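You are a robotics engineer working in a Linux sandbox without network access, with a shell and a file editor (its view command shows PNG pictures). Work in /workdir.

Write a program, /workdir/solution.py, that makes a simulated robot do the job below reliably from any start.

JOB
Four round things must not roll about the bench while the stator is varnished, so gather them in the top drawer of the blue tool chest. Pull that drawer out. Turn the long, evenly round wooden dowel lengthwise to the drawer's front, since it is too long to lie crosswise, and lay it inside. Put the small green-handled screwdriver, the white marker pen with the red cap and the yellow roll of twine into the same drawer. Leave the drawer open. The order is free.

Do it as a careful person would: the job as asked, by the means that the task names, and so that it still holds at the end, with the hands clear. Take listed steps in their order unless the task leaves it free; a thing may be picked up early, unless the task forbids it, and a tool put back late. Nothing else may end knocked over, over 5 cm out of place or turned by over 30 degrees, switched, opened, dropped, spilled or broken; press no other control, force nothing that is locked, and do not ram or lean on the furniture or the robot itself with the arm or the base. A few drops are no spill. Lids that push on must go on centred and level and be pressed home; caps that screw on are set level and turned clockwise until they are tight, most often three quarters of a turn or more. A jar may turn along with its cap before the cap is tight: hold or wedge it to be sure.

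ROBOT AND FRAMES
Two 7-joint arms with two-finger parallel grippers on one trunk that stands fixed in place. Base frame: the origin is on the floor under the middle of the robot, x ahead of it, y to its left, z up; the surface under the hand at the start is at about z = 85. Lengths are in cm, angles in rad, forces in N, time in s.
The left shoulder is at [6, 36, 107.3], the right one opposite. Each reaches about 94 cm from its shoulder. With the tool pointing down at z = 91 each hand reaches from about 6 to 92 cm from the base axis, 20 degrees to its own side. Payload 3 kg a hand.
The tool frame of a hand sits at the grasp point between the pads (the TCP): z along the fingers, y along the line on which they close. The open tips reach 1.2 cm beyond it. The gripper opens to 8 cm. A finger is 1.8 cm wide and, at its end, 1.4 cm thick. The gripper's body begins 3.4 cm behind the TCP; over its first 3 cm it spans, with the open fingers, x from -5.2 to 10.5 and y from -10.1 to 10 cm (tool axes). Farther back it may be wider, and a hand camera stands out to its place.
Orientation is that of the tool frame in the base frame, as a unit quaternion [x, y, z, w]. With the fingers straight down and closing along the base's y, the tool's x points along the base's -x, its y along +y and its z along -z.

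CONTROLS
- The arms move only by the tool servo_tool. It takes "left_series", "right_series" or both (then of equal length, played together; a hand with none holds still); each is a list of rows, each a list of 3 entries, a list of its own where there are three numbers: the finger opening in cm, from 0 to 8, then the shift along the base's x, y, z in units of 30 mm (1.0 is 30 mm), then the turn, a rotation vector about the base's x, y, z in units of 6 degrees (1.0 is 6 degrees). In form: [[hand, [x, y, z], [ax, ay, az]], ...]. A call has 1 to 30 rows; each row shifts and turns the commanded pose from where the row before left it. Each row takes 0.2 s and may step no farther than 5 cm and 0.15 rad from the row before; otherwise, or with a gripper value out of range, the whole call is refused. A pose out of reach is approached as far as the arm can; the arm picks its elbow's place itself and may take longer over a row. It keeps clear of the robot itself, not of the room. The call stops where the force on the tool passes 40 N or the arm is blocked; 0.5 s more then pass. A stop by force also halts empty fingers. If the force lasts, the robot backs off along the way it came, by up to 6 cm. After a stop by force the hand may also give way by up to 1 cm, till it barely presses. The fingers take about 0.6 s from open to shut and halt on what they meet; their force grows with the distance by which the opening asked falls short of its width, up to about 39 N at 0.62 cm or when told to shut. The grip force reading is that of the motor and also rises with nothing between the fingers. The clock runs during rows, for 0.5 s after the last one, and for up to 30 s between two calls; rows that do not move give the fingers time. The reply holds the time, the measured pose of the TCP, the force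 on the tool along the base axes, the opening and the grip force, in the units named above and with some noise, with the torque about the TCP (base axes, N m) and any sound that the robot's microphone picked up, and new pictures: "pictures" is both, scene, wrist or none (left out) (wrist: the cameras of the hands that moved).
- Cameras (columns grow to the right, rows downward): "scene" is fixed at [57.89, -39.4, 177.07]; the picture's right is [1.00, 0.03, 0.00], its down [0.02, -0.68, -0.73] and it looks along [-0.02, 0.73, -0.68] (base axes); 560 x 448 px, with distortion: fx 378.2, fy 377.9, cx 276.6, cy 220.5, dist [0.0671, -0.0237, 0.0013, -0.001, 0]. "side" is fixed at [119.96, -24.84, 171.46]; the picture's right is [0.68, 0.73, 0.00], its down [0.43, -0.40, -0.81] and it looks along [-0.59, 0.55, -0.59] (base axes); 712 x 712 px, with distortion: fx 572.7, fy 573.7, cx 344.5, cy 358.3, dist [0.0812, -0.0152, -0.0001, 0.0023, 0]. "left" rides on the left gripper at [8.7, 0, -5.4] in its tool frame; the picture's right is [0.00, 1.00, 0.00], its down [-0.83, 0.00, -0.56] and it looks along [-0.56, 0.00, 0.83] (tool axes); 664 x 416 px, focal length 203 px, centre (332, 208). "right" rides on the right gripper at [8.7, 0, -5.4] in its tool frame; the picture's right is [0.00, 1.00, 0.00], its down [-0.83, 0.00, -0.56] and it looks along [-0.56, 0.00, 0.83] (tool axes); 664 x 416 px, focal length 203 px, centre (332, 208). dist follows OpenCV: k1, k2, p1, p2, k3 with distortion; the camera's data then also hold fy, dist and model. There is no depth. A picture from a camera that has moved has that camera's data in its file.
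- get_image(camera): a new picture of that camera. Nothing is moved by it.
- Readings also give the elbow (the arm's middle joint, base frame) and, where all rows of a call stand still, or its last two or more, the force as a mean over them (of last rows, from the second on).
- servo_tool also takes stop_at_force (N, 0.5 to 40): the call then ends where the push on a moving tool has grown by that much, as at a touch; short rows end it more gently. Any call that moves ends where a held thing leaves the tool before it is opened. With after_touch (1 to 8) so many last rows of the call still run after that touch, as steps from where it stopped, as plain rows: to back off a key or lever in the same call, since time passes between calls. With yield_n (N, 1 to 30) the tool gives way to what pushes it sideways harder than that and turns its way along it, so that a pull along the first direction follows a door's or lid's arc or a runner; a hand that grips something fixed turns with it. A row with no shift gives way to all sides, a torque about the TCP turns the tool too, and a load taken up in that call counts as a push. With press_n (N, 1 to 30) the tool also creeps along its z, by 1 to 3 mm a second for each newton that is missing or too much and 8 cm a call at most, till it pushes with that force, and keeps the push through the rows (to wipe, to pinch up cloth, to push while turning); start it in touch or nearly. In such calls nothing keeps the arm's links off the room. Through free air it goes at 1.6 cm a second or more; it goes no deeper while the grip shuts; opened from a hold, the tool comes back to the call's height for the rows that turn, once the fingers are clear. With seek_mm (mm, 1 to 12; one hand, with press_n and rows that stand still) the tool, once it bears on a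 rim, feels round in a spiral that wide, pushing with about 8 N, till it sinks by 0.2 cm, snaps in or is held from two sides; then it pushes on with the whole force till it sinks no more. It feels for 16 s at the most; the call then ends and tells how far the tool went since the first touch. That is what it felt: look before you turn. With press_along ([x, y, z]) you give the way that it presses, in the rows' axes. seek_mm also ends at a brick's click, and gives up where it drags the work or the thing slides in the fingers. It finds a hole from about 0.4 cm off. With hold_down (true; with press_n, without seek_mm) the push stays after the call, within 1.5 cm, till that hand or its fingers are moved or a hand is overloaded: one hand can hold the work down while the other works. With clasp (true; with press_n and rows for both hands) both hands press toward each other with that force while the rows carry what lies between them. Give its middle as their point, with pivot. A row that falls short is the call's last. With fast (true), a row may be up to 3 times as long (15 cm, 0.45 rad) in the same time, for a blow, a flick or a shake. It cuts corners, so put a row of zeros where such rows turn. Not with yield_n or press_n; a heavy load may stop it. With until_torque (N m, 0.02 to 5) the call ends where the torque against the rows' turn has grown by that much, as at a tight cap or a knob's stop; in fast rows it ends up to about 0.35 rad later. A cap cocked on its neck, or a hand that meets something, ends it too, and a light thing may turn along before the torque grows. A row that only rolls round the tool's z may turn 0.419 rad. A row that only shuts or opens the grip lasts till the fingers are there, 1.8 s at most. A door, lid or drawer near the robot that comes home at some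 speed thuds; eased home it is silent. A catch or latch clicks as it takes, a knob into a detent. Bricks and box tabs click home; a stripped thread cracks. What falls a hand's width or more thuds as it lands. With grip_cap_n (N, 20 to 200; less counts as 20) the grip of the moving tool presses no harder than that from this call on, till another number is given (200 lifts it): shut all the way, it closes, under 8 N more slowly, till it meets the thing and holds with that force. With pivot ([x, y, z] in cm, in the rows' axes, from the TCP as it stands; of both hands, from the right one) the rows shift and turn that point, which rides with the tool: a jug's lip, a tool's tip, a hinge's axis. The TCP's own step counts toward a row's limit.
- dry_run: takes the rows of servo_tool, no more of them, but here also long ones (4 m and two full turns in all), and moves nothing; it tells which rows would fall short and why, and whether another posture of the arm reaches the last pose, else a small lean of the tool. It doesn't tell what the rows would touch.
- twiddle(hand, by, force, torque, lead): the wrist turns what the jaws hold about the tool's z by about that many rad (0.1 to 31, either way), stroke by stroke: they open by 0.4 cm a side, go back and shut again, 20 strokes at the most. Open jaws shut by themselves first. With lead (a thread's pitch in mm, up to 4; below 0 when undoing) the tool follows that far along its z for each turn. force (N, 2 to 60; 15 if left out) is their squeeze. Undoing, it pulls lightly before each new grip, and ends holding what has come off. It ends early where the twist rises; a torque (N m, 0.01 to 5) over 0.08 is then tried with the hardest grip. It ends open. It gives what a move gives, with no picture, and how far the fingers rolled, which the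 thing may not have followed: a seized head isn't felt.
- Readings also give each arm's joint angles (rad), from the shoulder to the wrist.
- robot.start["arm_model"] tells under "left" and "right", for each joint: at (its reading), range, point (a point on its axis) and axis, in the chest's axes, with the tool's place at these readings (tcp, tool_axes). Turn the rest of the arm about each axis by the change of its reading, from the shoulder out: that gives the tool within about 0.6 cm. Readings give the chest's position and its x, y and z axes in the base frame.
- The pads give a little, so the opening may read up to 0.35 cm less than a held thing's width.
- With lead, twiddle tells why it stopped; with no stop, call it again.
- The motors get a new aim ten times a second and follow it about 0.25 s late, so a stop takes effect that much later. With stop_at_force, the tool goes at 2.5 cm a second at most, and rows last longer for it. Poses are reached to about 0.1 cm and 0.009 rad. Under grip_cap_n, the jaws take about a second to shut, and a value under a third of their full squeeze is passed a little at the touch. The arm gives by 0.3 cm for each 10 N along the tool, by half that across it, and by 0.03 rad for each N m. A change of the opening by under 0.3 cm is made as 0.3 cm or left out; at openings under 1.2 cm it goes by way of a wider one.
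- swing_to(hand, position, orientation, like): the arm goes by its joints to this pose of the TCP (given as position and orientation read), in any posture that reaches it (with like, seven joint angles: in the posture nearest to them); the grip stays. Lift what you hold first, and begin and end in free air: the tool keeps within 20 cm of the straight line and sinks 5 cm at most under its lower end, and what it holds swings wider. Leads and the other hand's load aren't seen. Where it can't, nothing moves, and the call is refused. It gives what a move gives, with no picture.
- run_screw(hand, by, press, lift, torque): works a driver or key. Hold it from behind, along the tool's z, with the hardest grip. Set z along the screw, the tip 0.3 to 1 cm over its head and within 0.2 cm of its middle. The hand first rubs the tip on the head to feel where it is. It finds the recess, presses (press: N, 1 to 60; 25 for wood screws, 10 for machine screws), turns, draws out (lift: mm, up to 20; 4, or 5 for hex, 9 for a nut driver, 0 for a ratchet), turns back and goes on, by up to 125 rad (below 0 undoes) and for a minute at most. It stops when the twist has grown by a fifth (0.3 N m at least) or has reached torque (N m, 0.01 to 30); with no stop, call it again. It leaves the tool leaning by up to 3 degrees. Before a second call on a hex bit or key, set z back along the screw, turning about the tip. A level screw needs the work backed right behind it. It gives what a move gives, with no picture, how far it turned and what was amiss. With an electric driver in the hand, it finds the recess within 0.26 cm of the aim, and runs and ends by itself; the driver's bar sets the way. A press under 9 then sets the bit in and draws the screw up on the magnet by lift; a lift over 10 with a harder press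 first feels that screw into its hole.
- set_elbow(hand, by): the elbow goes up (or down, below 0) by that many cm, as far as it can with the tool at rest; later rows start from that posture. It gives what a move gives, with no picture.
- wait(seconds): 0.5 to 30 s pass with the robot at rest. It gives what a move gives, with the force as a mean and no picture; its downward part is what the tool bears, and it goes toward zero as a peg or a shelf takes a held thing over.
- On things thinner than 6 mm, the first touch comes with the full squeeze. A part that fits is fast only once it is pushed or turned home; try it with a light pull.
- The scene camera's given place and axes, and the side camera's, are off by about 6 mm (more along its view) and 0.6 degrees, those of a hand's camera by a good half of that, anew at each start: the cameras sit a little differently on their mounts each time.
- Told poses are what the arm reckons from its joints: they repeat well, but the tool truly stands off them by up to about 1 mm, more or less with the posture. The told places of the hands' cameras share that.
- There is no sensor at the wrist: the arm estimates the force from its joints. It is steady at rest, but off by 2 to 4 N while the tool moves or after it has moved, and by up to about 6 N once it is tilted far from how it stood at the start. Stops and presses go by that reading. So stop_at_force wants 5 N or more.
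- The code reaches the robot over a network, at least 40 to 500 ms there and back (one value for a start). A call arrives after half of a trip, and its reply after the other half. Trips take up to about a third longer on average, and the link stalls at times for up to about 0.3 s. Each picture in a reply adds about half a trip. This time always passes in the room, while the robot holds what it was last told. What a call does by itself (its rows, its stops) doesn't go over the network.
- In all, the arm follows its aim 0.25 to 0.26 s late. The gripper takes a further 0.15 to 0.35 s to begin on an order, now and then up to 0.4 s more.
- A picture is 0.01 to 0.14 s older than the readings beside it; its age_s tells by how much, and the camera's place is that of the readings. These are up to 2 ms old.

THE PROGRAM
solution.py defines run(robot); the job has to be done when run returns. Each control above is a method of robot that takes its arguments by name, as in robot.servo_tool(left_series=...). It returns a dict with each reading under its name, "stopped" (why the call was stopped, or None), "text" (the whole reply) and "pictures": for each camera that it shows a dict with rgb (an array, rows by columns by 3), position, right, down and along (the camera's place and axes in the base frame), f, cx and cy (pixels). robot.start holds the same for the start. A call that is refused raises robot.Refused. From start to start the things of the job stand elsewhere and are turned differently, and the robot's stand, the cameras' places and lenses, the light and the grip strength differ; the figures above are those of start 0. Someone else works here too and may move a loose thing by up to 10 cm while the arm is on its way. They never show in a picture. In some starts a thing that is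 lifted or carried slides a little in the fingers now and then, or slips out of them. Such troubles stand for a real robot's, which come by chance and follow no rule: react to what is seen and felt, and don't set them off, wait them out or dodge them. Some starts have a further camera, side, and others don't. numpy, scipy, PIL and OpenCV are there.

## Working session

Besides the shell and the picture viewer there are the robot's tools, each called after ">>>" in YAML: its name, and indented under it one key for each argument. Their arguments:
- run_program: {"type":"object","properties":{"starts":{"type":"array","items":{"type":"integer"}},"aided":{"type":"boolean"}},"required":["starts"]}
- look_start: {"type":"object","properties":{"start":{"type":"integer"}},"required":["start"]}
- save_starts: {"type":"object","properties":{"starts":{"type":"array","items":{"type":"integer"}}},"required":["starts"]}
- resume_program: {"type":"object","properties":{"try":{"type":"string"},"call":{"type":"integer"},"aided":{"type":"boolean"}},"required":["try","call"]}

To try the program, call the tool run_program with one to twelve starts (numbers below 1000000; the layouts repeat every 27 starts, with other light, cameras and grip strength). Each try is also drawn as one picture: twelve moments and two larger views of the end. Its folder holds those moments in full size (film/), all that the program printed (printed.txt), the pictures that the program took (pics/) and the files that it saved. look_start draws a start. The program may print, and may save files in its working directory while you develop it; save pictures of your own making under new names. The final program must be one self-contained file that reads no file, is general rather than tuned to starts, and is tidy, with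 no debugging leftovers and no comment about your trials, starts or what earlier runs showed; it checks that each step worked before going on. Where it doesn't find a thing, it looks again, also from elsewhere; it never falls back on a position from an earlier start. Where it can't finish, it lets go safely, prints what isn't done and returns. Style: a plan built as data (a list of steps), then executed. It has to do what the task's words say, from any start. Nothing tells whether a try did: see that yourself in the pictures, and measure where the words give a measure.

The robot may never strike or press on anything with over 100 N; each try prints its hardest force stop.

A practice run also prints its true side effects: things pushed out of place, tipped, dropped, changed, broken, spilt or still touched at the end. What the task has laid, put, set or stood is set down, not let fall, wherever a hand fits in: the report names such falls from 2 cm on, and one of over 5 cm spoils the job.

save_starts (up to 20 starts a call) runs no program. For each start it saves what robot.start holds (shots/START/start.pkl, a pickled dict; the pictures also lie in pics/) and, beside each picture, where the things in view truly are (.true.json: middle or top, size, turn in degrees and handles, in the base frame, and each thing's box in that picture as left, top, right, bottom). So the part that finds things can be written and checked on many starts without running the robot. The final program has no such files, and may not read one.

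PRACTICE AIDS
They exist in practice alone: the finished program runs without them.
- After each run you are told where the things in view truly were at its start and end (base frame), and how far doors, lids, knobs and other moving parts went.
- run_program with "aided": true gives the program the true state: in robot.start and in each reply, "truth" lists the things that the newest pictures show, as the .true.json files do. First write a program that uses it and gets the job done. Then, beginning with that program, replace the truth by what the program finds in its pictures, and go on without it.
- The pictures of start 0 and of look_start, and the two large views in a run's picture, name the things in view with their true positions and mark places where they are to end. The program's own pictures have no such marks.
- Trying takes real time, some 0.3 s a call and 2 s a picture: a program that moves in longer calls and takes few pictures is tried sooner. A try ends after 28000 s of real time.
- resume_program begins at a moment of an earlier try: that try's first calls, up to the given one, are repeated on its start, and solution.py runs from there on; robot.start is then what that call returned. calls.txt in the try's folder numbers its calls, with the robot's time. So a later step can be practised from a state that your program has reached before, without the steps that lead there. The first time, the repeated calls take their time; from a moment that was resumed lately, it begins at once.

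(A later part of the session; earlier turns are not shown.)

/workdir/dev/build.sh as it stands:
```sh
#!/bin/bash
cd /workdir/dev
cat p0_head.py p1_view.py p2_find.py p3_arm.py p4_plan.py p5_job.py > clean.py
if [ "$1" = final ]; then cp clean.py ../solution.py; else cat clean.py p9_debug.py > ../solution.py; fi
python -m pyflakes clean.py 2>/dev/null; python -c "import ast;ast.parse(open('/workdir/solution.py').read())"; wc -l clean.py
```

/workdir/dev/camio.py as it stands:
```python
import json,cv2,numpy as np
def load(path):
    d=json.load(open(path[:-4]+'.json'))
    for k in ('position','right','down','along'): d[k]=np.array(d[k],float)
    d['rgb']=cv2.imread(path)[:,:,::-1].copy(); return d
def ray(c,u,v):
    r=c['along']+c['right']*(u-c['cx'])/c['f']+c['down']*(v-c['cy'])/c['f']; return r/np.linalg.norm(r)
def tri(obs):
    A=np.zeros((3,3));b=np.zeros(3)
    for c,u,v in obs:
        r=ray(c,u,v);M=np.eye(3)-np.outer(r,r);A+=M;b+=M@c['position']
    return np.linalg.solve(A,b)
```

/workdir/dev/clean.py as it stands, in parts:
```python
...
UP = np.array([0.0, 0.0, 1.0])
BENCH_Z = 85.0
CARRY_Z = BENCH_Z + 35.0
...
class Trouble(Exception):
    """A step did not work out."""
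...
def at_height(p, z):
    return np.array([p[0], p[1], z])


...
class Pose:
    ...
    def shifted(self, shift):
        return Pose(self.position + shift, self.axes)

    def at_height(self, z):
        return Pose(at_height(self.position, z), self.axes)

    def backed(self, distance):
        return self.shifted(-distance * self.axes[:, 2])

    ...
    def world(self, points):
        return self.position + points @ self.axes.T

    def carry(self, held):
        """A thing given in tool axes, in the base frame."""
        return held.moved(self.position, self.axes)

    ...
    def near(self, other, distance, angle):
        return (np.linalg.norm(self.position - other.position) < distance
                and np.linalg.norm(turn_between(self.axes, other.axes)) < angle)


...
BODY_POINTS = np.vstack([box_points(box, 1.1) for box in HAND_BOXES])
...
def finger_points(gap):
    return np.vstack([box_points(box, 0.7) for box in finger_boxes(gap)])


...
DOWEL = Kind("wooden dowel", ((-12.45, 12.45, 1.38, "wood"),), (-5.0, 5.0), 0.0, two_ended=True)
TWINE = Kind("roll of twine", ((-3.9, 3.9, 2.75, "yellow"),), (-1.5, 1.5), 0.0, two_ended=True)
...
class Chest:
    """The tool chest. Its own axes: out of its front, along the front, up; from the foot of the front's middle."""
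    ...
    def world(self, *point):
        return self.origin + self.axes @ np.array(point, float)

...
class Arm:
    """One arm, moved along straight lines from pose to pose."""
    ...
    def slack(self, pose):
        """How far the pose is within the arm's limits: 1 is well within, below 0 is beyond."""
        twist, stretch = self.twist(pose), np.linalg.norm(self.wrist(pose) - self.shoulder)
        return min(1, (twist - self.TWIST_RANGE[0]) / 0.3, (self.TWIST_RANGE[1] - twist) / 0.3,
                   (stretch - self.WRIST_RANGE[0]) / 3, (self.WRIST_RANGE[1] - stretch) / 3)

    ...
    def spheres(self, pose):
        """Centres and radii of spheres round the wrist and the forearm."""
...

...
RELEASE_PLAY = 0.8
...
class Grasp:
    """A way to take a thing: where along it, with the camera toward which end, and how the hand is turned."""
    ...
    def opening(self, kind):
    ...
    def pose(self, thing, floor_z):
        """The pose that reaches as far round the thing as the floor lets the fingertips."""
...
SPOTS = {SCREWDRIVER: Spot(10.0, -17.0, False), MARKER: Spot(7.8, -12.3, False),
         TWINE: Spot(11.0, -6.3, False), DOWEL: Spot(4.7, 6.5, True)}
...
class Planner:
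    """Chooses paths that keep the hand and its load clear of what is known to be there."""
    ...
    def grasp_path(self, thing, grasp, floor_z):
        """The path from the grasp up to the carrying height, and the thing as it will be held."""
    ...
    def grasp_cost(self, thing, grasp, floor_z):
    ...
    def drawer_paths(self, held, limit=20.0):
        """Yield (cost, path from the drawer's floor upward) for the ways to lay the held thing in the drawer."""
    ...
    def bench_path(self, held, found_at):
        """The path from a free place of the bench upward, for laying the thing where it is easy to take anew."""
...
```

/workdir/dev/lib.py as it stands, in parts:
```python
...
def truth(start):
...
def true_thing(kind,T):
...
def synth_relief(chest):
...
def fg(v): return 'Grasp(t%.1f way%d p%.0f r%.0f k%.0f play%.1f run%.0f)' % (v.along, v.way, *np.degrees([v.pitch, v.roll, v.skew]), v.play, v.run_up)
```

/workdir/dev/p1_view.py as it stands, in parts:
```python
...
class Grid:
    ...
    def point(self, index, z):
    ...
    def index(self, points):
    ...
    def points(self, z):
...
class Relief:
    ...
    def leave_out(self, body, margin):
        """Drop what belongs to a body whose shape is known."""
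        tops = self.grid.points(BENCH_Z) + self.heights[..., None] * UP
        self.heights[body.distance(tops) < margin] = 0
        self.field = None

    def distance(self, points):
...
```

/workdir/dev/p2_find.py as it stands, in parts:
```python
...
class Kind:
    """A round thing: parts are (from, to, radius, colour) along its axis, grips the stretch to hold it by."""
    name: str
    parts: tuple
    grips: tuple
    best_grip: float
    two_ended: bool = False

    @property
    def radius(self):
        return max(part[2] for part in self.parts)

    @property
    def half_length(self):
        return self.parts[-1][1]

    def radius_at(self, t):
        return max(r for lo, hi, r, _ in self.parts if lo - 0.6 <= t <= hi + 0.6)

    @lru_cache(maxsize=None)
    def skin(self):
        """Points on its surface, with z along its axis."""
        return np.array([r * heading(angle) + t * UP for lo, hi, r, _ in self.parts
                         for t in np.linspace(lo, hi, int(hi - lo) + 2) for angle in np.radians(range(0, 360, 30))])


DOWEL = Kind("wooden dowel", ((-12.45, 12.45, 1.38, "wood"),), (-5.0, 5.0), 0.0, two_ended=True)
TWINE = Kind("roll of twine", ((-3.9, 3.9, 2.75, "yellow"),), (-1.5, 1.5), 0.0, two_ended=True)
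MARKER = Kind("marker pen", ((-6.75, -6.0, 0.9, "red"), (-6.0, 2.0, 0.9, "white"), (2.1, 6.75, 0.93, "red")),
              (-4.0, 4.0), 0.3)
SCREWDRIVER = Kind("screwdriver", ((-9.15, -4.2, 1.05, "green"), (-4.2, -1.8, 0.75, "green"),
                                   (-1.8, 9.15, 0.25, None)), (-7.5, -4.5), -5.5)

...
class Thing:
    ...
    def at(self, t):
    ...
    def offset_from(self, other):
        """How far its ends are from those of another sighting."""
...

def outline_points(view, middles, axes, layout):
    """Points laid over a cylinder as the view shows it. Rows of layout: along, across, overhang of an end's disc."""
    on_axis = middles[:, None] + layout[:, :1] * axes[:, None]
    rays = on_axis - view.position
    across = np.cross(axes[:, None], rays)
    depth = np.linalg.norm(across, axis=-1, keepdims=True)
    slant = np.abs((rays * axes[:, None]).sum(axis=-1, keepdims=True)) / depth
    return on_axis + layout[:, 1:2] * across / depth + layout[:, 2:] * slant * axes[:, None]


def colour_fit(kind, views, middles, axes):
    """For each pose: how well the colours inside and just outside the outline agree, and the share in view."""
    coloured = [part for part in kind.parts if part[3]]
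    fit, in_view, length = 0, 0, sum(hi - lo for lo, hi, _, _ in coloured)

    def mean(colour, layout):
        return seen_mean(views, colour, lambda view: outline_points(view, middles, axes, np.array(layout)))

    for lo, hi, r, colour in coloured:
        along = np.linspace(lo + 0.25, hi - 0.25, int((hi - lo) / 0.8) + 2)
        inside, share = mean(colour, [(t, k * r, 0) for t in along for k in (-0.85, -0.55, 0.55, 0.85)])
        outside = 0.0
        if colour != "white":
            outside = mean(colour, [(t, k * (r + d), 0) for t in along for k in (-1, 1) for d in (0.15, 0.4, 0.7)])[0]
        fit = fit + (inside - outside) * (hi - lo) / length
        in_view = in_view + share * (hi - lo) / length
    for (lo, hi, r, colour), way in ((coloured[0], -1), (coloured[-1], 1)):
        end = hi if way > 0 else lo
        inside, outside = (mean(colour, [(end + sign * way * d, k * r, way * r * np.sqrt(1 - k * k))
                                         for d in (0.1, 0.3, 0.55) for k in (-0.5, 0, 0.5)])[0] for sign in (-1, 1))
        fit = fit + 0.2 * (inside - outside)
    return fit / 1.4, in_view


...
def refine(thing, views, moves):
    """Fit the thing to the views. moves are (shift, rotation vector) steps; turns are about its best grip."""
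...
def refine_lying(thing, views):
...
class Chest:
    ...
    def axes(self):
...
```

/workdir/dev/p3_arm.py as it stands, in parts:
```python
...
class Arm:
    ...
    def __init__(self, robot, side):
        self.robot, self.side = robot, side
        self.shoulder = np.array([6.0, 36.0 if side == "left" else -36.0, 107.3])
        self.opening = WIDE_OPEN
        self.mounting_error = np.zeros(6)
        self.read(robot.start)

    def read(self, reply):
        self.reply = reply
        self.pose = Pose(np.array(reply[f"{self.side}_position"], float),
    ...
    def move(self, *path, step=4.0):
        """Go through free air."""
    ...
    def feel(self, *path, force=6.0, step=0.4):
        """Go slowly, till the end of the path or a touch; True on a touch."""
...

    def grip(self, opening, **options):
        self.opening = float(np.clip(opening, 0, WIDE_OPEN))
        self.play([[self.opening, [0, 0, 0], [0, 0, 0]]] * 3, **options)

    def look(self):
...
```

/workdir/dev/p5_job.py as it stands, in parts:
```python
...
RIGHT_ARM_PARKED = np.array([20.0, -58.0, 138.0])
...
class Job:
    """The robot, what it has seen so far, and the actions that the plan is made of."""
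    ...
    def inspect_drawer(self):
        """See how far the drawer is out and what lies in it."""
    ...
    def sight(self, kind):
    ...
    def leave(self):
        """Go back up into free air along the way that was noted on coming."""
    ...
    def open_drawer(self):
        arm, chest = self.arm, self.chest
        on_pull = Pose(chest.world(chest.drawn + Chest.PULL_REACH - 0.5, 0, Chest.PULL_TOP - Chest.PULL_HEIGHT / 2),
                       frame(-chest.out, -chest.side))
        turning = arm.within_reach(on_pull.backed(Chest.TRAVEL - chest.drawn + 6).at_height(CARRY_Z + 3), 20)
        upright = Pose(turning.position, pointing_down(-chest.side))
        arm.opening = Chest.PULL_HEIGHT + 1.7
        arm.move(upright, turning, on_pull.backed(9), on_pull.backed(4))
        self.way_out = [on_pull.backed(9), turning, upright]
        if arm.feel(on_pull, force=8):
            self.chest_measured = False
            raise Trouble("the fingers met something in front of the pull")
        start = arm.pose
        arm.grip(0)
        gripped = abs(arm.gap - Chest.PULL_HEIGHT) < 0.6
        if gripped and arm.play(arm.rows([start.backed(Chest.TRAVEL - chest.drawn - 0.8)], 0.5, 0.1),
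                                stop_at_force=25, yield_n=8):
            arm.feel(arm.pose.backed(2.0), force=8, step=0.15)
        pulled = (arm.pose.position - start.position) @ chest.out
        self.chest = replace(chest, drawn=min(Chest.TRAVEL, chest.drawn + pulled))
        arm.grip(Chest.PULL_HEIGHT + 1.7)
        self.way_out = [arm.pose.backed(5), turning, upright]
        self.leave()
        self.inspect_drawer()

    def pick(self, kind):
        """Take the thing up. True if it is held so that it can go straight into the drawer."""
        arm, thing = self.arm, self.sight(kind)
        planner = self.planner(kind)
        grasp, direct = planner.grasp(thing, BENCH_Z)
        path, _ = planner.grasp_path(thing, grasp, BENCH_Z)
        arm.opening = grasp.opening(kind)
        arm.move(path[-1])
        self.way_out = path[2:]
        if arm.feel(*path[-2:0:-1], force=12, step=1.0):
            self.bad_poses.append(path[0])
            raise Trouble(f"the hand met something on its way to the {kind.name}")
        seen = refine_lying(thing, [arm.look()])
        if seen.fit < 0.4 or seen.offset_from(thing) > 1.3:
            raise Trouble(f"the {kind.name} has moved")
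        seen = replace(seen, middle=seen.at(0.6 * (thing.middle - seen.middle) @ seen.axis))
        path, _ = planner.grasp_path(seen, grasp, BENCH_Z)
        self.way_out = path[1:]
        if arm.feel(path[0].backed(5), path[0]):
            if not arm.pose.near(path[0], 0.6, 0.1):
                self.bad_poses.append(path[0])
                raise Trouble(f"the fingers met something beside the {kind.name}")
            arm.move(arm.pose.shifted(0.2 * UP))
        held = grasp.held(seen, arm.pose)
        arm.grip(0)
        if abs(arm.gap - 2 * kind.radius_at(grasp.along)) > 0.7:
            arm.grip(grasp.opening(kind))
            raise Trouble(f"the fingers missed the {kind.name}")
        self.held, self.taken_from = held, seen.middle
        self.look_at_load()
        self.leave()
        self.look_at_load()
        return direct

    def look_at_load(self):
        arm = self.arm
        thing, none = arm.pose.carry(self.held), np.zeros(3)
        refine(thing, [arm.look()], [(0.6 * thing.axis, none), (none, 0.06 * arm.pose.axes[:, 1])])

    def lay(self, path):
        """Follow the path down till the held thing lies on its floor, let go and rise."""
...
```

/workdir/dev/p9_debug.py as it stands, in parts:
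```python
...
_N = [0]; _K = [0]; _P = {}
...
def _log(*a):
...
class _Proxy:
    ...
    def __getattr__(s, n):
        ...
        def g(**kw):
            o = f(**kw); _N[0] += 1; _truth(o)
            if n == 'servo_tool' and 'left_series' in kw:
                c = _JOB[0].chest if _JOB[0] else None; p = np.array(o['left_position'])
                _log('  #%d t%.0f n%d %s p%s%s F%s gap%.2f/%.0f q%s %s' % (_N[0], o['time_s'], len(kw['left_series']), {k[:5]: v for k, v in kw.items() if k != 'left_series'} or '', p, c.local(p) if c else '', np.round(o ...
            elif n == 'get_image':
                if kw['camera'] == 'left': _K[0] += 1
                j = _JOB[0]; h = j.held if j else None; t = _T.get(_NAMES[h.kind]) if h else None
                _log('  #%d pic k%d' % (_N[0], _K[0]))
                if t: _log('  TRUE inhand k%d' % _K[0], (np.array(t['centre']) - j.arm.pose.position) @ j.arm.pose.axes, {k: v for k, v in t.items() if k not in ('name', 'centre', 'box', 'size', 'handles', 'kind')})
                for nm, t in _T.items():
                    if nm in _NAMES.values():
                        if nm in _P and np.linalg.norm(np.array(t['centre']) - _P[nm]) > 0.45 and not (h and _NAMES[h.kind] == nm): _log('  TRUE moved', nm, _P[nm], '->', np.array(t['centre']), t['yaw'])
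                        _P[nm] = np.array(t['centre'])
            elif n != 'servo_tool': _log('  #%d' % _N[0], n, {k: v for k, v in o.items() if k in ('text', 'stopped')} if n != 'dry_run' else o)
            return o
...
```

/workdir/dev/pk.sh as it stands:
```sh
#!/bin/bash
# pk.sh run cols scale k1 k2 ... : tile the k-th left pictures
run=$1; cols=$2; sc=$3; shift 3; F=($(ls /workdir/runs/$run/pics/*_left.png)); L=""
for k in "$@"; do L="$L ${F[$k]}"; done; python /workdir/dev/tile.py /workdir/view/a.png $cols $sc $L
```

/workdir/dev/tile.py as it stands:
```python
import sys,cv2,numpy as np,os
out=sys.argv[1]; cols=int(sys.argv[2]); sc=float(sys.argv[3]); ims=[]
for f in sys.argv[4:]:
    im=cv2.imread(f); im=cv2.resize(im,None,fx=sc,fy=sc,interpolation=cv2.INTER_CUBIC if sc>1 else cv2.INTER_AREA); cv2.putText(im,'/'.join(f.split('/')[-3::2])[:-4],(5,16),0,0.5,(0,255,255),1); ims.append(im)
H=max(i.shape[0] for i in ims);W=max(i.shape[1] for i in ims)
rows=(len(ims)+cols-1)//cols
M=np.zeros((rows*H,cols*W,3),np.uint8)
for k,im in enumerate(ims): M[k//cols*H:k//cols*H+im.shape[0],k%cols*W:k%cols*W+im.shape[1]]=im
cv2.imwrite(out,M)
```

```bash
cd /workdir/dev && F=($(ls ../runs/008_start10/pics/*_left.png)); G=($(ls ../runs/008_start7/pics/*_left.png)); python tile.py ../view/a.png 2 1.0 ${F[35]} ${F[36]} ${G[40]} ${G[41]} ${F[22]} ${G[22]}; cat ../shots/0/pics/*side*.true.json | python -c "
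import json,sys
d=json.load(sys.stdin)
for t in (d['things'] if isinstance(d,dict) else d):
    if any(k in t['name'] for k in ('twine','screw','marker','dowel')): print(t)"
```

```text
{'name': 'wooden dowel', 'centre': [63.2, 31.5, 86.3], 'size': [24.9, 3.0, 2.7], 'yaw': 58.0, 'tilt': 16, 'foot_top_z': [84.6, 88.0], 'box': [297, 460, 422, 492]}
{'name': 'small screwdriver', 'centre': [55.9, 2.7, 86.1], 'size': [18.3, 2.1, 2.1], 'yaw': -179.0, 'tilt': 0, 'foot_top_z': [85.0, 87.1], 'box': [187, 506, 250, 574]}
{'name': 'marker pen', 'centre': [41.4, 26.7, 85.9], 'size': [13.5, 2.0, 1.8], 'yaw': -136.0, 'tilt': 0, 'foot_top_z': [85.0, 86.8], 'box': [243, 428, 306, 439]}
{'name': 'lacing twine roll', 'centre': [66.9, 26.9, 87.7], 'size': [5.5, 5.5, 7.8], 'yaw': -116.0, 'tilt': 90, 'foot_top_z': [84.6, 90.8], 'box': [336, 469, 376, 519]}
```

View /workdir/view/a.png

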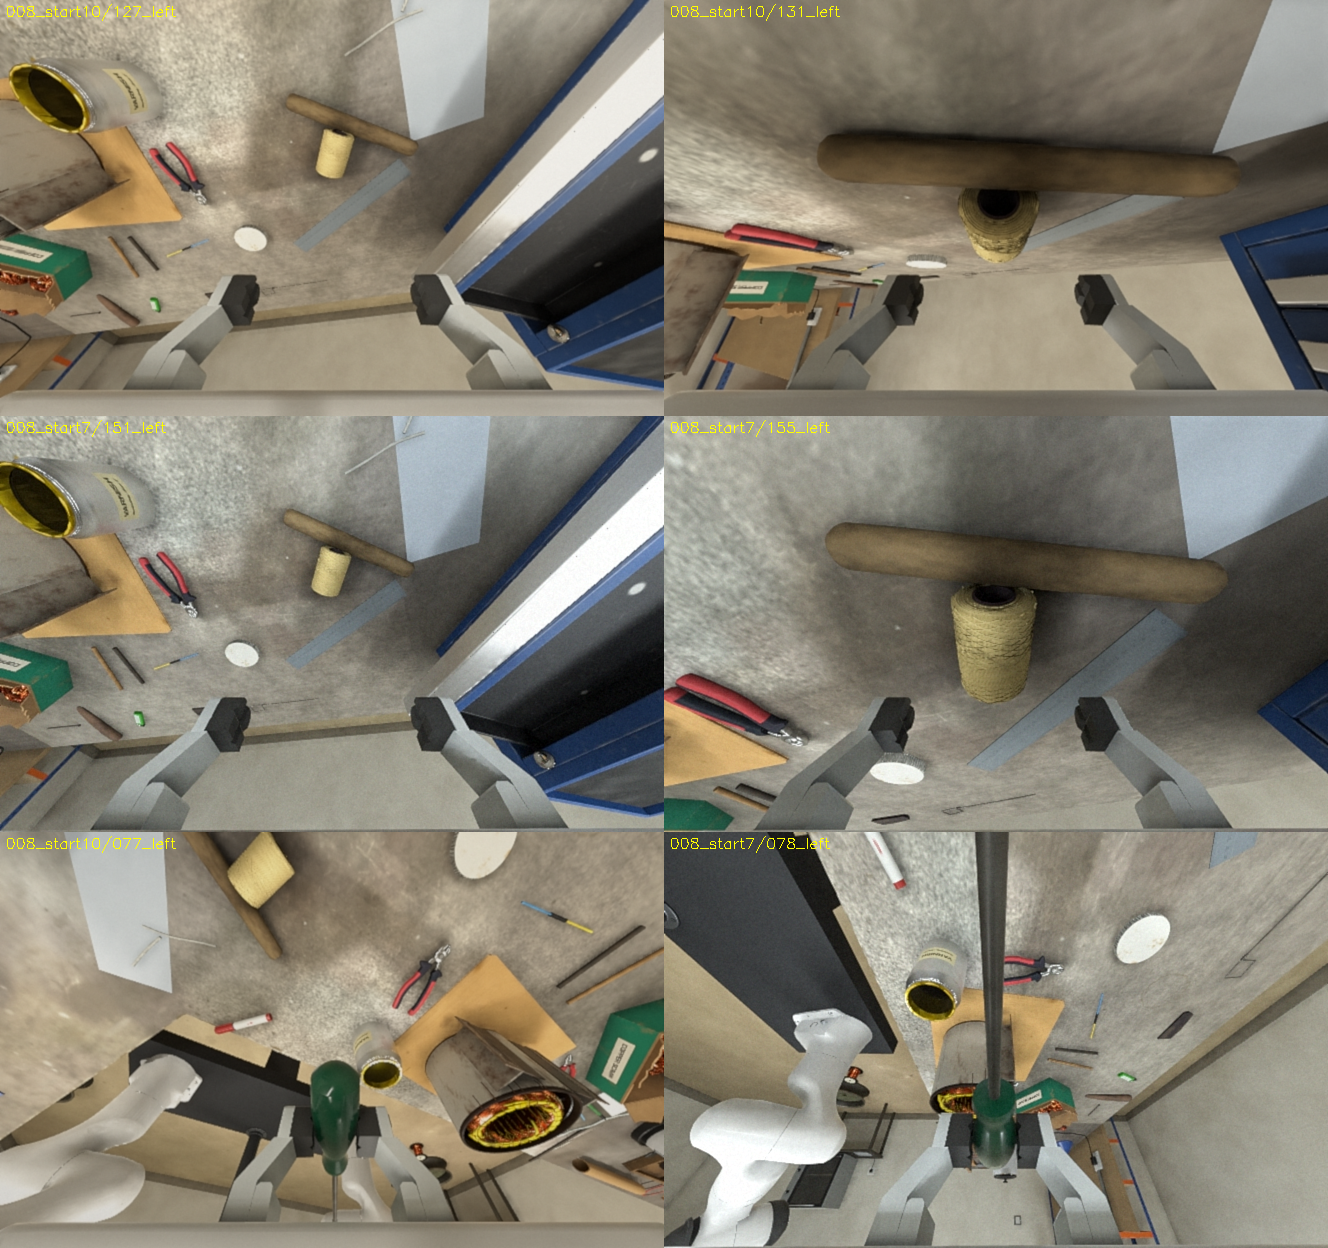

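```bash
cd /workdir/dev && grep -v '^  #\|^>' ../runs/008_start10/log.txt | sed -n 1,75p | cut -c1-150 | grep -v 'TRUE inhand\|look_at_load\|f0.[012]'; python tile.py ../view/a.png 1 3.0 ../runs/008_start10/relief.png
```

```text
< calibrate [-0.02 -0.23 -0.28 -0.   -0.    0.  ] [5.4s]
< find_chest chest [76.4  57.67 85.  ] 238.96 drawn 0.00 f0.92 err [-0.34  0.09  0.  ] [3.1s]
< find_thing screwd [61.47  4.22 86.05] yaw-151 f0.73 err(-0.2 0.1 -0.0 0) [3.7s]
< find_thing marker [44.43 17.92 85.93] yaw135 f0.81 err(-0.1 0.0 0.0 -0) [2.3s]
< find_thing roll o [72.   21.84 87.75] yaw153 f0.68 err(0.1 -0.0 0.0 -1) [1.9s]
< find_thing wooden [68.42 26.65 86.38] yaw58 f0.73 err(0.2 -0.1 0.1 0) [2.2s]
< measure_chest chest [76.27 58.35 85.  ] 238.77 drawn 0.00 f0.52 err [0.17 0.57 0.  ] [0.3s]
< measure_drawer chest [76.27 58.35 85.  ] 238.77 drawn 17.85 f0.52 err [0.17 0.57 0.  ] [0.1s]
< find_thing screwd [61.48  4.27 86.05] yaw-151 f0.76 err(-0.3 0.1 -0.0 0) [0.5s]
  place cost 0.79 at [  5.7  -16.3   23.05] ang -180 n5 [0.1s]
  no more places [0.5s]
  place cost 0.75 at [  5.7  -16.3   23.05] ang -180 n5 [0.2s]
  no more places [0.6s]
  place cost 0.83 at [  5.7  -16.3   23.05] ang -180 n5 [0.1s]
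  no more places [0.5s]
< grasp (Grasp(t-5.5 way-1 p0 r0 k0 play3.0 run7), True) [2.6s]
< refine ['refine_lying', 'pick'] screwd [61.14  3.95 86.05] yaw-151 f0.85 err(0.2 0.2 -0.0 0) moved 0.47 
  place cost 0.79 at [  5.7  -16.3   23.05] ang -180 n5 [0.2s]
< measure_drawer chest [76.27 58.35 85.  ] 238.77 drawn 17.85 f0.52 err [0.17 0.57 0.  ] [0.1s]
< find_thing screwd [ 59.    62.17 108.05] yaw59 f0.94 err(0.1 0.1 0.0 1) [0.9s]
< find_thing marker [44.45 17.87 85.93] yaw135 f0.80 err(-0.1 0.1 0.0 -0) [0.5s]
  place cost 0.06 at [  7.9  -12.3   22.93] ang 0 n3 [0.0s]
< grasp (Grasp(t0.3 way1 p0 r0 k0 play3.0 run7), True) [0.2s]
< refine ['refine_lying', 'pick'] marker [44.54 17.85 85.93] yaw134 f0.74 err(-0.2 0.0 0.0 -1) moved 0.13 
  place cost 0.11 at [  7.9  -12.3   22.93] ang 0 n3 [0.1s]
< measure_drawer chest [76.27 58.35 85.  ] 238.77 drawn 17.85 f0.52 err [0.17 0.57 0.  ] [0.1s]
< find_thing screwd [ 58.93  62.07 108.05] yaw58 f0.91 err(0.0 0.1 0.0 0) [0.9s]
< find_thing marker [ 61.66  58.12 107.93] yaw-122 f0.77 err(-0.3 0.1 0.0 -1) [0.6s]
< find_thing roll o [72.14 21.85 87.75] yaw-27 f0.66 err(0.2 0.1 0.0 -1) [0.3s]
< grasp (Grasp(t-2.0 way-1 p-30 r0 k0 play3.0 run7), False) [1.0s]
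< refine ['refine_lying', 'pick'] roll o [73.9  20.66 87.75] yaw-28 f0.47 err(2.3 -0.2 0.0 -2) moved 2.13 
! pick: the roll of twine has moved
! stow: the roll of twine has moved
< find_thing roll o [72.09 21.8  87.75] yaw-28 f0.67 err(0.2 -0.0 0.0 -2) [0.2s]
< grasp (Grasp(t-2.0 way-1 p-30 r0 k0 play3.0 run7), False) [0.6s]
< refine ['refine_lying', 'pick'] roll o [73.92 20.74 87.75] yaw-27 f0.43 err(2.3 -0.2 0.0 -1) moved 2.12 
! pick: the roll of twine has moved
! stow: the roll of twine has moved
< find_thing roll o [72.18 21.89 87.75] yaw-29 f0.68 err(0.3 0.1 0.0 -3) [0.3s]
< grasp (Grasp(t-2.0 way-1 p-30 r0 k0 play3.0 run7), False) [0.5s]
< refine ['refine_lying', 'pick'] roll o [73.44 20.99 87.75] yaw-27 f0.46 err(1.8 -0.1 0.0 -1) moved 1.56 
! pick: the roll of twine has moved
! stow: the roll of twine has moved
< find_thing roll o [72.24 21.81 87.75] yaw-28 f0.68 err(0.3 0.1 0.0 -2) [0.3s]
< grasp (Grasp(t-2.0 way-1 p-30 r0 k0 play3.0 run7), False) [0.9s]
< refine ['refine_lying', 'pick'] roll o [74.01 20.65 87.75] yaw-27 f0.45 err(2.4 -0.2 0.0 -1) moved 2.12 
! pick: the roll of twine has moved
! stow: the roll of twine has moved
< find_thing wooden [68.3  26.55 86.38] yaw58 f0.80 err(0.1 -0.1 0.1 0) [0.4s]
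  place cost 3.71 at [11.    1.6  23.38] ang 90 n3 [0.3s]
```

```bash
cd /workdir/dev && cat lib.py t7.py
```

```text
import glob,json,re,time,sys,pickle,os
import camio
exec(open('/workdir/dev/clean.py').read())
np.set_printoptions(precision=2,suppress=True,linewidth=170)
NAMES={DOWEL:'wooden dowel',TWINE:'lacing twine roll',MARKER:'marker pen',SCREWDRIVER:'small screwdriver'}
def truth(start):
    T={}
    for f in glob.glob(f'/workdir/shots/{start%27}/pics/*.true.json'):
        for t in json.load(open(f))['things']: T[t['name']]=t
    return T
def true_thing(kind,T):
    t=T[NAMES[kind]]; return Thing(kind,at_height(t['centre'],85+kind.radius),heading(np.radians(t['yaw']+(90 if kind is TWINE else 0))),1)
def true_chest(T,drawn=17.5):
    h=np.array(T['top tool chest drawer']['handles'][0]); a=np.radians(-121)
    return Chest(at_height(h-3.4*heading(a),85),a,drawn)
class FakeRobot:
    start={'left_position':[30,40,130],'left_orientation':[0,1,0,0],'left_finger_gap':8}
def synth_relief(chest):
    r=Relief.__new__(Relief); r.grid=Grid((60,10),(45,70),0.5); r.field=None
    P=r.grid.points(0); off=chest.origin+3.4*chest.out-[69.9,60,85]
    h=np.zeros(r.grid.shape)
    h[np.linalg.norm(P-off-[49.9,-4.3,0],axis=-1)<4.6]=13
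    h[np.linalg.norm(P-off-[56,-27,0],axis=-1)<10]=21
    d=np.abs(P-off-[66,-6,0]); h[(d[...,0]<7)&(d[...,1]<2.8)]=1.5
    r.heights=h; return r
def fg(v): return 'Grasp(t%.1f way%d p%.0f r%.0f k%.0f play%.1f run%.0f)' % (v.along, v.way, *np.degrees([v.pitch, v.roll, v.skew]), v.play, v.run_up)
from lib import *
arm=Arm(FakeRobot,'left')
for st in map(int,sys.argv[1:]) if len(sys.argv)>1 else range(27):
    T=truth(st); chest=true_chest(T); rel=synth_relief(chest)
    if any(n not in T for n in NAMES.values()): print(st,'missing'); continue
    things={k:true_thing(k,T) for k in SPOTS}; print('layout',st)
    for k in SPOTS:
        t=time.time(); P=Planner(arm,chest,rel,[v for v in things.values() if v.kind is not k],[])
        try:
            g,direct=P.grasp(things[k],85.); path,held=P.grasp_path(things[k],g,85.); s='  %-6s %s %.2f '%(k.name[:6],fg(g),P.grasp_cost(things[k],g,85.))
            if not direct:
                p=P.bench_path(held,things[k].middle); things[k]=p[0].carry(held); s+=' REGRASP %s '%things[k].middle
                g,direct=P.grasp(things[k],85.); path,held=P.grasp_path(things[k],g,85.); s+=fg(g)
            c,p=next(P.drawer_paths(held)); th=things[k]=p[0].carry(held)
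            print(s,'-> %.2f %s ang %.0f n%d [%.1fs]'%(c,chest.local(th.middle)[:2],np.degrees(wrap(bearing(th.axis)-chest.angle)),len(p),time.time()-t))
        except (Trouble,StopIteration) as e: print('  ',k.name,'FAIL',repr(e),'[%.1fs]'%(time.time()-t))
```

View /workdir/view/a.png

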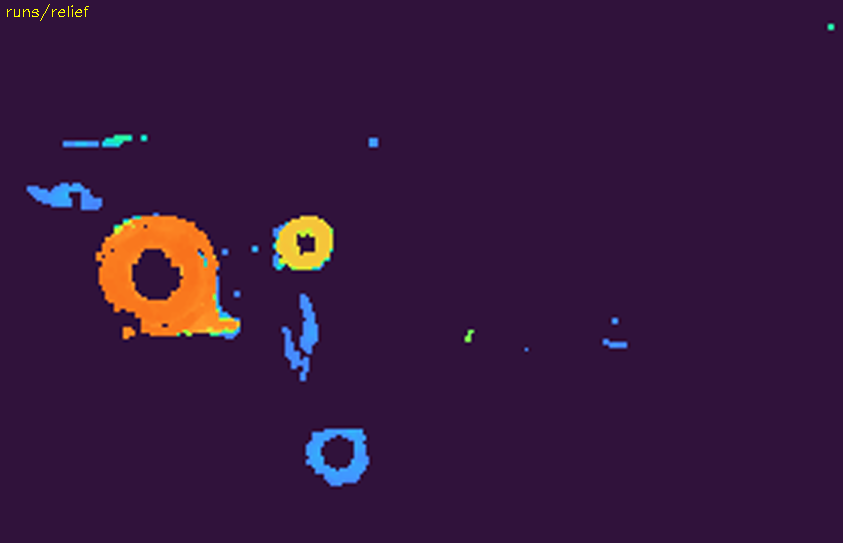

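```bash
cd /workdir/dev && cat > t11.py <<'E'
from lib import *
arm=Arm(FakeRobot,'left')
s=np.load('../runs/008_start10/state.npz'); T=truth(10); chest=Chest(s['origin'],float(s['angle']),17.5); rel=synth_relief(chest); rel.heights=s['heights']
things={k:true_thing(k,T) for k in (TWINE,DOWEL)}
P=Planner(arm,chest,rel,[things[DOWEL]],[])
th=things[TWINE]
for way in (1,-1):
  for pitch in (0,-15,15):
    g=Grasp(0,way,np.radians(pitch),0,0,3.0,7.0); pose=g.pose(th,85.)
    pts=pose.world(np.vstack([BODY_POINTS,finger_points(8.0)])); c,r=arm.spheres(pose)
    print(fg(g),P.grasp_cost(th,g,85.),'slack %.2f'%arm.slack(pose),'rel %.2f'%rel.distance(pts).min(),pts[rel.distance(pts).argmin()],'sph',rel.distance(c)-r,chest.distance(c)-r)
idx=np.argwhere(rel.heights>3); pts=rel.grid.point(idx,0); near=np.linalg.norm(pts[:,:2]-th.middle[:2],axis=1)<25
print(np.c_[pts[near,:2],rel.heights[tuple(idx[near].T)]][::4])
E
python t11.py
```

```text
Grasp(t0.0 way1 p0 r0 k0 play3.0 run7) None slack 0.12 rel -0.24 [70.96 17.91 88.75] sph [ 6.91 10.75 14.65 18.58 12.48 16.82 22.2 ] [ 8.42  7.43  7.38  8.1   8.07 10.34 12.61]
Grasp(t0.0 way1 p-15 r0 k0 play3.0 run7) None slack 0.12 rel -0.25 [71.16 17.81 88.48] sph [ 6.64 10.49 14.39 18.33 11.99 14.84 19.06] [ 8.31  7.07  6.91  7.44  7.46  9.61 11.79]
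Grasp(t0.0 way1 p15 r0 k0 play3.0 run7) None slack 0.12 rel -0.25 [71.14 17.82 87.11] sph [ 7.4  11.21 15.09 19.01 12.89 18.64 24.89] [ 8.96  7.96  7.93  8.45  8.92 11.16 13.52]
Grasp(t0.0 way-1 p0 r0 k0 play3.0 run7) None slack 1.00 rel -0.24 [70.96 17.91 88.75] sph [ 6.91 10.75 14.65 18.58 12.48 16.82 22.2 ] [ 8.42  7.43  7.38  8.1   8.07 10.34 12.61]
Grasp(t0.0 way-1 p-15 r0 k0 play3.0 run7) None slack 1.00 rel -0.25 [71.14 17.82 87.11] sph [ 7.4  11.21 15.09 19.01 12.89 18.64 24.89] [ 8.96  7.96  7.93  8.45  8.92 11.16 13.52]
Grasp(t0.0 way-1 p15 r0 k0 play3.0 run7) None slack 1.00 rel -0.25 [71.16 17.81 88.48] sph [ 6.64 10.49 14.39 18.33 11.99 14.84 19.06] [ 8.31  7.07  6.91  7.44  7.46  9.61 11.79]
[[70.   18.    6.4 ]
 [71.   18.    6.76]]
```

```bash
cd /workdir/dev && grep -h "find_thing screwd.*86.05\|'pick'\] screwd" ../runs/008_start*/log.txt | cut -c1-130 | sed "s/\['refine_lying', 'pick'\]/close/"; ./pk.sh 008_start2 2 1.0 19 20 21 22
```

```text
< find_thing screwd [61.47  4.22 86.05] yaw-151 f0.73 err(-0.2 0.1 -0.0 0) [3.7s]
< find_thing screwd [61.48  4.27 86.05] yaw-151 f0.76 err(-0.3 0.1 -0.0 0) [0.5s]
< refine close screwd [61.14  3.95 86.05] yaw-151 f0.85 err(0.2 0.2 -0.0 0) moved 0.47 
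< find_thing screwd [51.68  9.91 86.05] yaw60 f0.74 err(-0.1 -0.0 -0.0 0) [4.1s]
< find_thing screwd [51.59  9.9  86.05] yaw60 f0.76 err(-0.1 0.0 -0.0 0) [0.5s]
< refine close screwd [51.89 10.16 86.05] yaw60 f0.78 err(0.2 -0.1 -0.0 -0) moved 0.40 
< find_thing screwd [55.19  7.8  86.05] yaw22 f0.69 err(-0.1 0.0 -0.0 0) [4.0s]
< find_thing screwd [55.26  7.81 86.05] yaw22 f0.74 err(-0.0 0.0 -0.0 0) [0.5s]
< refine close screwd [55.18  7.83 86.05] yaw22 f0.86 err(-0.1 0.1 -0.0 0) moved 0.11 
< find_thing screwd [46.52 11.6  86.05] yaw30 f0.71 err(-0.2 0.0 -0.0 0) [4.0s]
< find_thing screwd [46.55 11.6  86.05] yaw30 f0.76 err(-0.2 -0.0 -0.0 0) [0.6s]
< refine close screwd [46.93 11.8  86.05] yaw30 f0.79 err(0.2 -0.0 -0.0 0) moved 0.42 
< find_thing screwd [58.94 -3.21 86.05] yaw155 f0.80 err(-0.2 -0.2 -0.0 1) [3.7s]
< find_thing screwd [58.67 -3.16 86.05] yaw155 f0.80 err(0.1 -0.1 -0.0 1) [0.4s]
< refine close screwd [58.86 -3.3  86.05] yaw155 f0.82 err(-0.1 -0.1 -0.0 1) moved 0.23 
< find_thing screwd [59.79 24.69 86.05] yaw180 f0.78 err(-0.2 -0.1 0.0 -0) [0.4s]
< refine close screwd [59.53 24.66 86.05] yaw180 f0.84 err(0.1 -0.1 0.0 -0) moved 0.26 
< find_thing screwd [ 47.49 -20.65  86.05] yaw96 f0.80 err(-0.3 0.0 -0.0 0) [4.0s]
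< find_thing screwd [ 47.44 -20.7   86.05] yaw96 f0.84 err(-0.3 0.1 -0.0 0) [0.6s]
< refine close screwd [ 47.29 -20.39  86.05] yaw96 f0.88 err(0.0 0.2 -0.0 0) moved 0.36 
< find_thing screwd [49.22 14.86 86.05] yaw49 f0.81 err(0.1 0.0 -0.0 -0) [3.7s]
< find_thing screwd [49.13 14.77 86.05] yaw49 f0.83 err(-0.1 0.0 -0.0 -0) [0.6s]
< refine close screwd [49.03 14.91 86.05] yaw48 f0.91 err(-0.0 0.2 -0.0 -1) moved 0.26 
< find_thing screwd [53.99  9.28 86.05] yaw93 f0.66 err(-0.1 0.1 -0.0 1) [3.7s]
< find_thing screwd [54.01  9.43 86.05] yaw92 f0.72 err(0.0 0.1 -0.0 0) [0.6s]
< refine close screwd [54.11  9.12 86.05] yaw92 f0.75 err(-0.3 -0.0 -0.0 0) moved 0.35 
< find_thing screwd [53.22 15.81 86.05] yaw21 f0.66 err(-0.2 0.2 0.0 1) [0.5s]
< refine close screwd [53.33 15.83 86.05] yaw20 f0.78 err(-0.1 0.2 0.0 0) moved 0.15 
```

View /workdir/view/a.png

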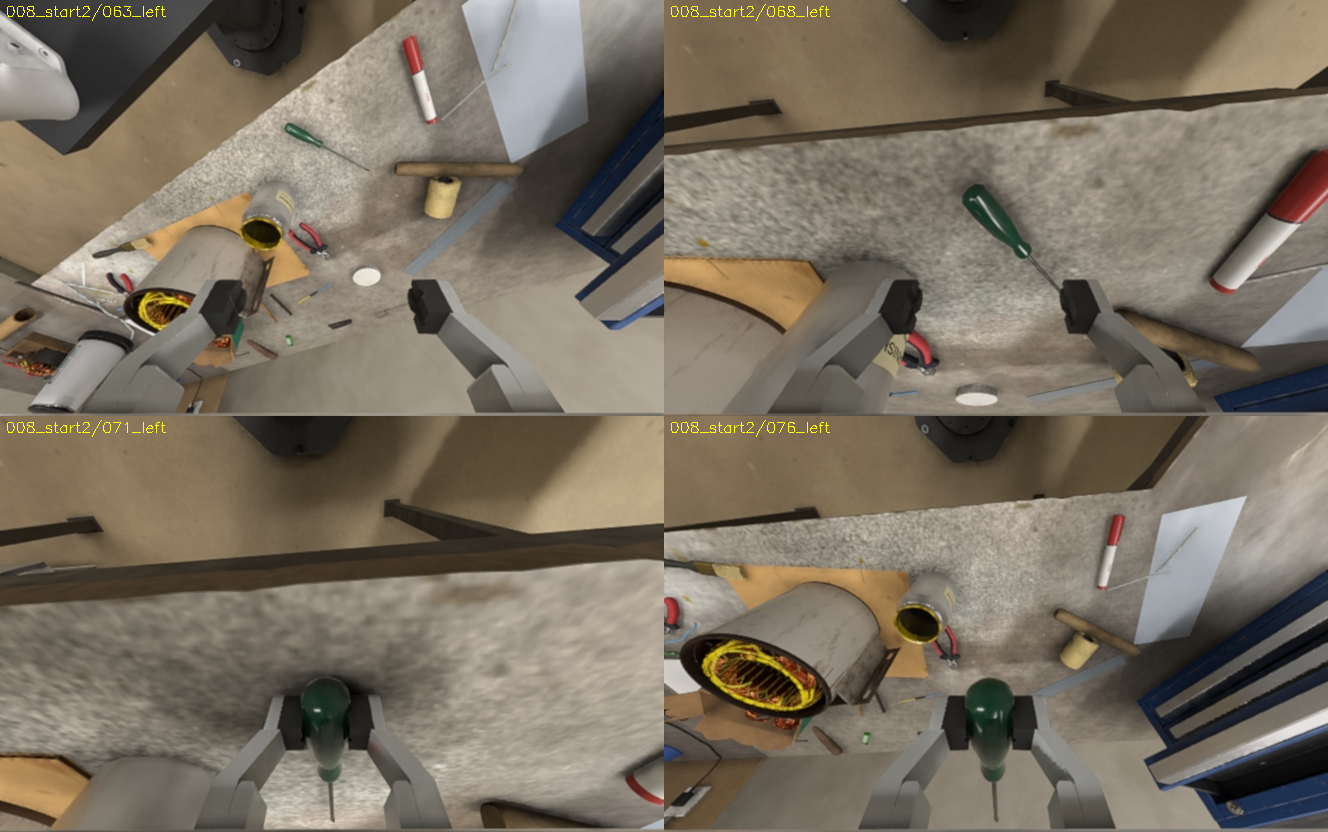

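```bash
cd /workdir/dev && python - <<'E'
import re
def sub(f,a,b):
    s=open(f).read(); assert s.count(a)==1,(f,a,s.count(a)); open(f,'w').write(s.replace(a,b))
# specks
sub('p1_view.py','''        """Drop what belongs to a body whose shape is known."""
        tops = self.grid.points(BENCH_Z) + self.heights[..., None] * UP
        self.heights[body.distance(tops) < margin] = 0
        self.field = None
''','''        """Drop what belongs to a body whose shape is known, and the specks that are left."""
        tops = self.grid.points(BENCH_Z) + self.heights[..., None] * UP
        self.heights[body.distance(tops) < margin] = 0
        patches = ndimage.label(self.heights > 0, np.ones((3, 3)))[0]
        self.heights[np.bincount(patches.ravel())[patches] < 16] = 0
        self.field = None
''')
# domed ends
sub('p2_find.py','''    """A round thing: parts are (from, to, radius, colour) along its axis, grips the stretch to hold it by."""
    name: str
    parts: tuple
    grips: tuple
    best_grip: float
    two_ended: bool = False
''','''    """A round thing. Its parts are (from, to, radius, colour) along its axis, with ends that bulge by dome radii.

    grips is the stretch to hold it by, and give is how much it yields to the fingers.
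    """
    name: str
    parts: tuple
    dome: float
    grips: tuple
    best_grip: float
    give: float = 0.0
    two_ended: bool = False
''')
sub('p2_find.py','''((-12.45, 12.45, 1.38, "wood"),), (-5.0''','''((-12.45, 12.45, 1.38, "wood"),), 0.5, (-5.0''')
sub('p2_find.py','''((-3.9, 3.9, 2.75, "yellow"),), (-1.5, 1.5), 0.0, two''','''((-3.9, 3.9, 2.75, "yellow"),), 0.15, (-1.5, 1.5), 0.0, give=0.6, two''')
sub('p2_find.py','''              (-4.0, 4.0), 0.3)''','''              0.2, (-4.0, 4.0), 0.3)''')
sub('p2_find.py','''(-1.8, 9.15, 0.25, None)), (-7.5''','''(-1.8, 9.15, 0.25, None)), 0.7, (-7.5''')
sub('p2_find.py','''def outline_points(view, middles, axes, layout):
    """Points laid over a cylinder as the view shows it. Rows of layout: along, across, overhang of an end's disc."""''','''def outline_points(view, middles, axes, layout, dome=0.0):
    """Points laid over a cylinder as the view shows it. Rows of layout: along, across, overhang of an end."""''')
sub('p2_find.py','''layout[:, 2:] * slant * axes[:, None]''','''layout[:, 2:] * np.hypot(slant, dome) * axes[:, None]''')
sub('p2_find.py','''axes, np.array(layout)))''','''axes, np.array(layout), kind.dome))''')
sub('p2_find.py','''        end = hi if way > 0 else lo
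''','''        end = (hi if way > 0 else lo) - way * kind.dome * r
''')
# elbow
sub('p3_arm.py','''        self.read(robot.start)

''','''        self.read(robot.start)
        self.home, self.home_joints = self.pose, list(robot.start[f"{side}_joint angles"])

''')
sub('p3_arm.py','''    def grip(self, opening''','''    def raise_elbow(self):
        self.read(self.robot.set_elbow(hand=self.side, by=30))

    def go_home(self):
        """Return to the pose and the posture of the start, which has the elbow up."""
        self.move(self.home)
        self.raise_elbow()
        self.read(self.robot.swing_to(hand=self.side, position=self.home.position.tolist(), like=self.home_joints,
                                      orientation=Rotation.from_matrix(self.home.axes).as_quat().tolist()))

    def wait(self, seconds):
        self.read(self.robot.wait(seconds=seconds))

    def grip(self, opening''')
E
python - <<'E'
s=open('/workdir/dev/p5_job.py').read()
i=s.index('    def pick(self, kind):')
s=s[:i]+'''    def pick(self, kind):
        arm, thing = self.arm, self.sight(kind)
        planner = self.planner(kind)
        grasp = planner.grasp(thing, BENCH_Z)[0]
        path, _ = planner.grasp_path(thing, grasp, BENCH_Z)
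        arm.opening = grasp.opening(kind)
        arm.move(path[-1])
        arm.raise_elbow()
        self.way_out = path[2:]
        if arm.feel(*path[-2:0:-1], force=12, step=1.0):
            self.bad_poses.append(path[0])
            raise Trouble(f"the hand met something on its way to the {kind.name}")
        seen = refine_lying(thing, [arm.look()])
        seen = replace(seen, middle=seen.at(np.clip((thing.middle - seen.middle) @ seen.axis, -1.5, 1.5)))
        if seen.fit < 0.35 or seen.offset_from(thing) > 1.2:
            raise Trouble(f"the {kind.name} has moved")
        path, _ = planner.grasp_path(seen, grasp, BENCH_Z)
        self.way_out = path[1:]
        if arm.feel(path[0].backed(5), path[0]):
            if not arm.pose.near(path[0], 0.6, 0.1):
                self.bad_poses.append(path[0])
                raise Trouble(f"the fingers met something beside the {kind.name}")
            arm.move(arm.pose.shifted(0.2 * UP))
        held = grasp.held(seen, arm.pose)
        arm.grip(0)
        if abs(arm.gap + kind.give - 2 * kind.radius_at(grasp.along)) > 0.7:
            arm.grip(grasp.opening(kind))
            raise Trouble(f"the fingers missed the {kind.name}")
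        self.held, self.taken_from = held, seen.middle
        self.look_at_load()
        self.leave()
        self.look_at_load()

    def look_at_load(self):
        arm = self.arm
        thing, none = arm.pose.carry(self.held), np.zeros(3)
        refine(thing, [arm.look()], [(0.6 * thing.axis, none), (none, 0.06 * arm.pose.axes[:, 1])])

    def lay(self, path):
        """Follow the path down till the held thing lies on its floor, let go and rise."""
        arm, width = self.arm, 2 * self.held.kind.radius
        arm.move(path[-1], step=2.5)
        arm.raise_elbow()
        self.look_at_load()
        self.way_out = path[2:]
        if arm.feel(*path[-2:0:-1], path[0].shifted(0.7 * UP), force=8):
            self.bad_poses.append(path[0])
            raise Trouble(f"the {self.held.kind.name} met something on its way down")
        arm.feel(path[0].shifted(-0.8 * UP), force=5, step=0.12)
        self.look_at_load()
        arm.grip(width + RELEASE_PLAY)
        self.held = None
        self.way_out = [arm.pose.shifted(4 * UP), arm.pose.at_height(CARRY_Z)]
        self.leave()

    def put_down(self):
        kind = self.held.kind
        path = self.planner(kind).bench_path(self.held, self.taken_from)
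        self.on_bench[kind] = path[0].carry(self.held)
        self.lay(path)

    def stow(self, kind):
        for _ in range(3):
            self.pick(kind)
            for _, path in self.planner(kind).drawer_paths(self.held):
                self.lay(path)
                return self.inspect_drawer()
            self.put_down()

    def recover(self):
        """After trouble: get back into free air with nothing in the fingers."""
        self.arm.wait(1.0)
        lost = self.held and self.arm.gap < 0.2
        if lost:
            self.on_bench[self.held.kind] = replace(self.held, middle=at_height(self.arm.pose.position, BENCH_Z))
            self.held = None
        self.leave()
        if self.held:
            self.put_down()
        elif lost:
            self.inspect_drawer()

    def withdraw(self):
        self.inspect_drawer()
        self.arm.move(self.arm.home)


# ---------------------------------------------------------------- the plan

@dataclass(frozen=True)
class Step:
    """One step of the plan. The steps after a needed one wait till it is done."""
    goal: str
    action: Callable[[Job], None]
    done: Callable[[Job], bool]
    needed: bool = False


PLAN = [
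    Step("park the right arm", Job.park,
         lambda job: np.linalg.norm(job.idle_arm.pose.position - RIGHT_ARM_PARKED) < 5, needed=True),
    Step("survey the bench", Job.survey, lambda job: job.relief is not None, needed=True),
    Step("measure the tool chest", Job.measure, lambda job: job.chest_measured, needed=True),
    Step("pull the top drawer out", Job.open_drawer,
         lambda job: job.chest is not None and job.chest.drawn > Chest.TRAVEL - 1, needed=True),
    *[Step(f"lay the {kind.name} in the drawer", partial(Job.stow, kind=kind),
           lambda job, kind=kind: kind in job.in_drawer) for kind in SPOTS],
    Step("take the hands clear", Job.withdraw, lambda job: job.arm.pose.near(job.arm.home, 3, 0.2)),
]
ROUNDS, TRIES_PER_ROUND = 3, 3


def attempt(job, action):
    """Run the action; False if it ran into trouble."""
    try:
        action(job)
    except (Trouble, job.robot.Refused) as trouble:
        print(f"Trouble: {trouble}")
        return False
    return True


def run(robot):
    job = Job(robot)
    for _, (number, step), _ in product(range(ROUNDS), enumerate(PLAN), range(TRIES_PER_ROUND)):
        ready = all(earlier.done(job) for earlier in PLAN[:number] if earlier.needed)
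        if ready and not step.done(job) and not attempt(job, step.action):
            attempt(job, Job.recover)
    for step in PLAN:
        if not step.done(job):
            print(f"Not done: {step.goal}")
'''
s=s.replace('''        self.leave()
        self.inspect_drawer()

    def pick''','''        self.leave()
        arm.go_home()
        self.inspect_drawer()

    def pick''')
open('/workdir/dev/p5_job.py','w').write(s)
d=open('/workdir/dev/p9_debug.py').read()
d=d.replace("gap%.2f/%.0f q%s %s'","gap%.2f/%.0f q%s e%s %s'").replace("np.round(o['left_joint angles'], 1), (o","np.round(o['left_joint angles'], 1), np.round(o['left_elbow']), (o")
d=d.replace("elif n != 'servo_tool': _log('  #%d' % _N[0], n, {k: v for k, v in o.items() if k in ('text', 'stopped')} if n != 'dry_run' else o)",
"elif n != 'servo_tool': _log('  #%d' % _N[0], n, 't%.0f' % o['time_s'], o['left_position'], 'gap', o['left_finger_gap'], np.round(o['left_joint angles'], 1), np.round(o['left_elbow']), o['stopped'] or '', *[l for l in o['text'].split('\\n') if 'sound' in l.lower() or 'heard' in l.lower()])")
d+='''
PLAN[:] = [replace(s, action=(getattr(Job, s.action.__name__) if hasattr(s.action, '__name__') else partial(Job.stow, **s.action.keywords))) for s in PLAN]
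'''
open('/workdir/dev/p9_debug.py','w').write(d)
E
./build.sh
```

```text
1428 clean.py
```

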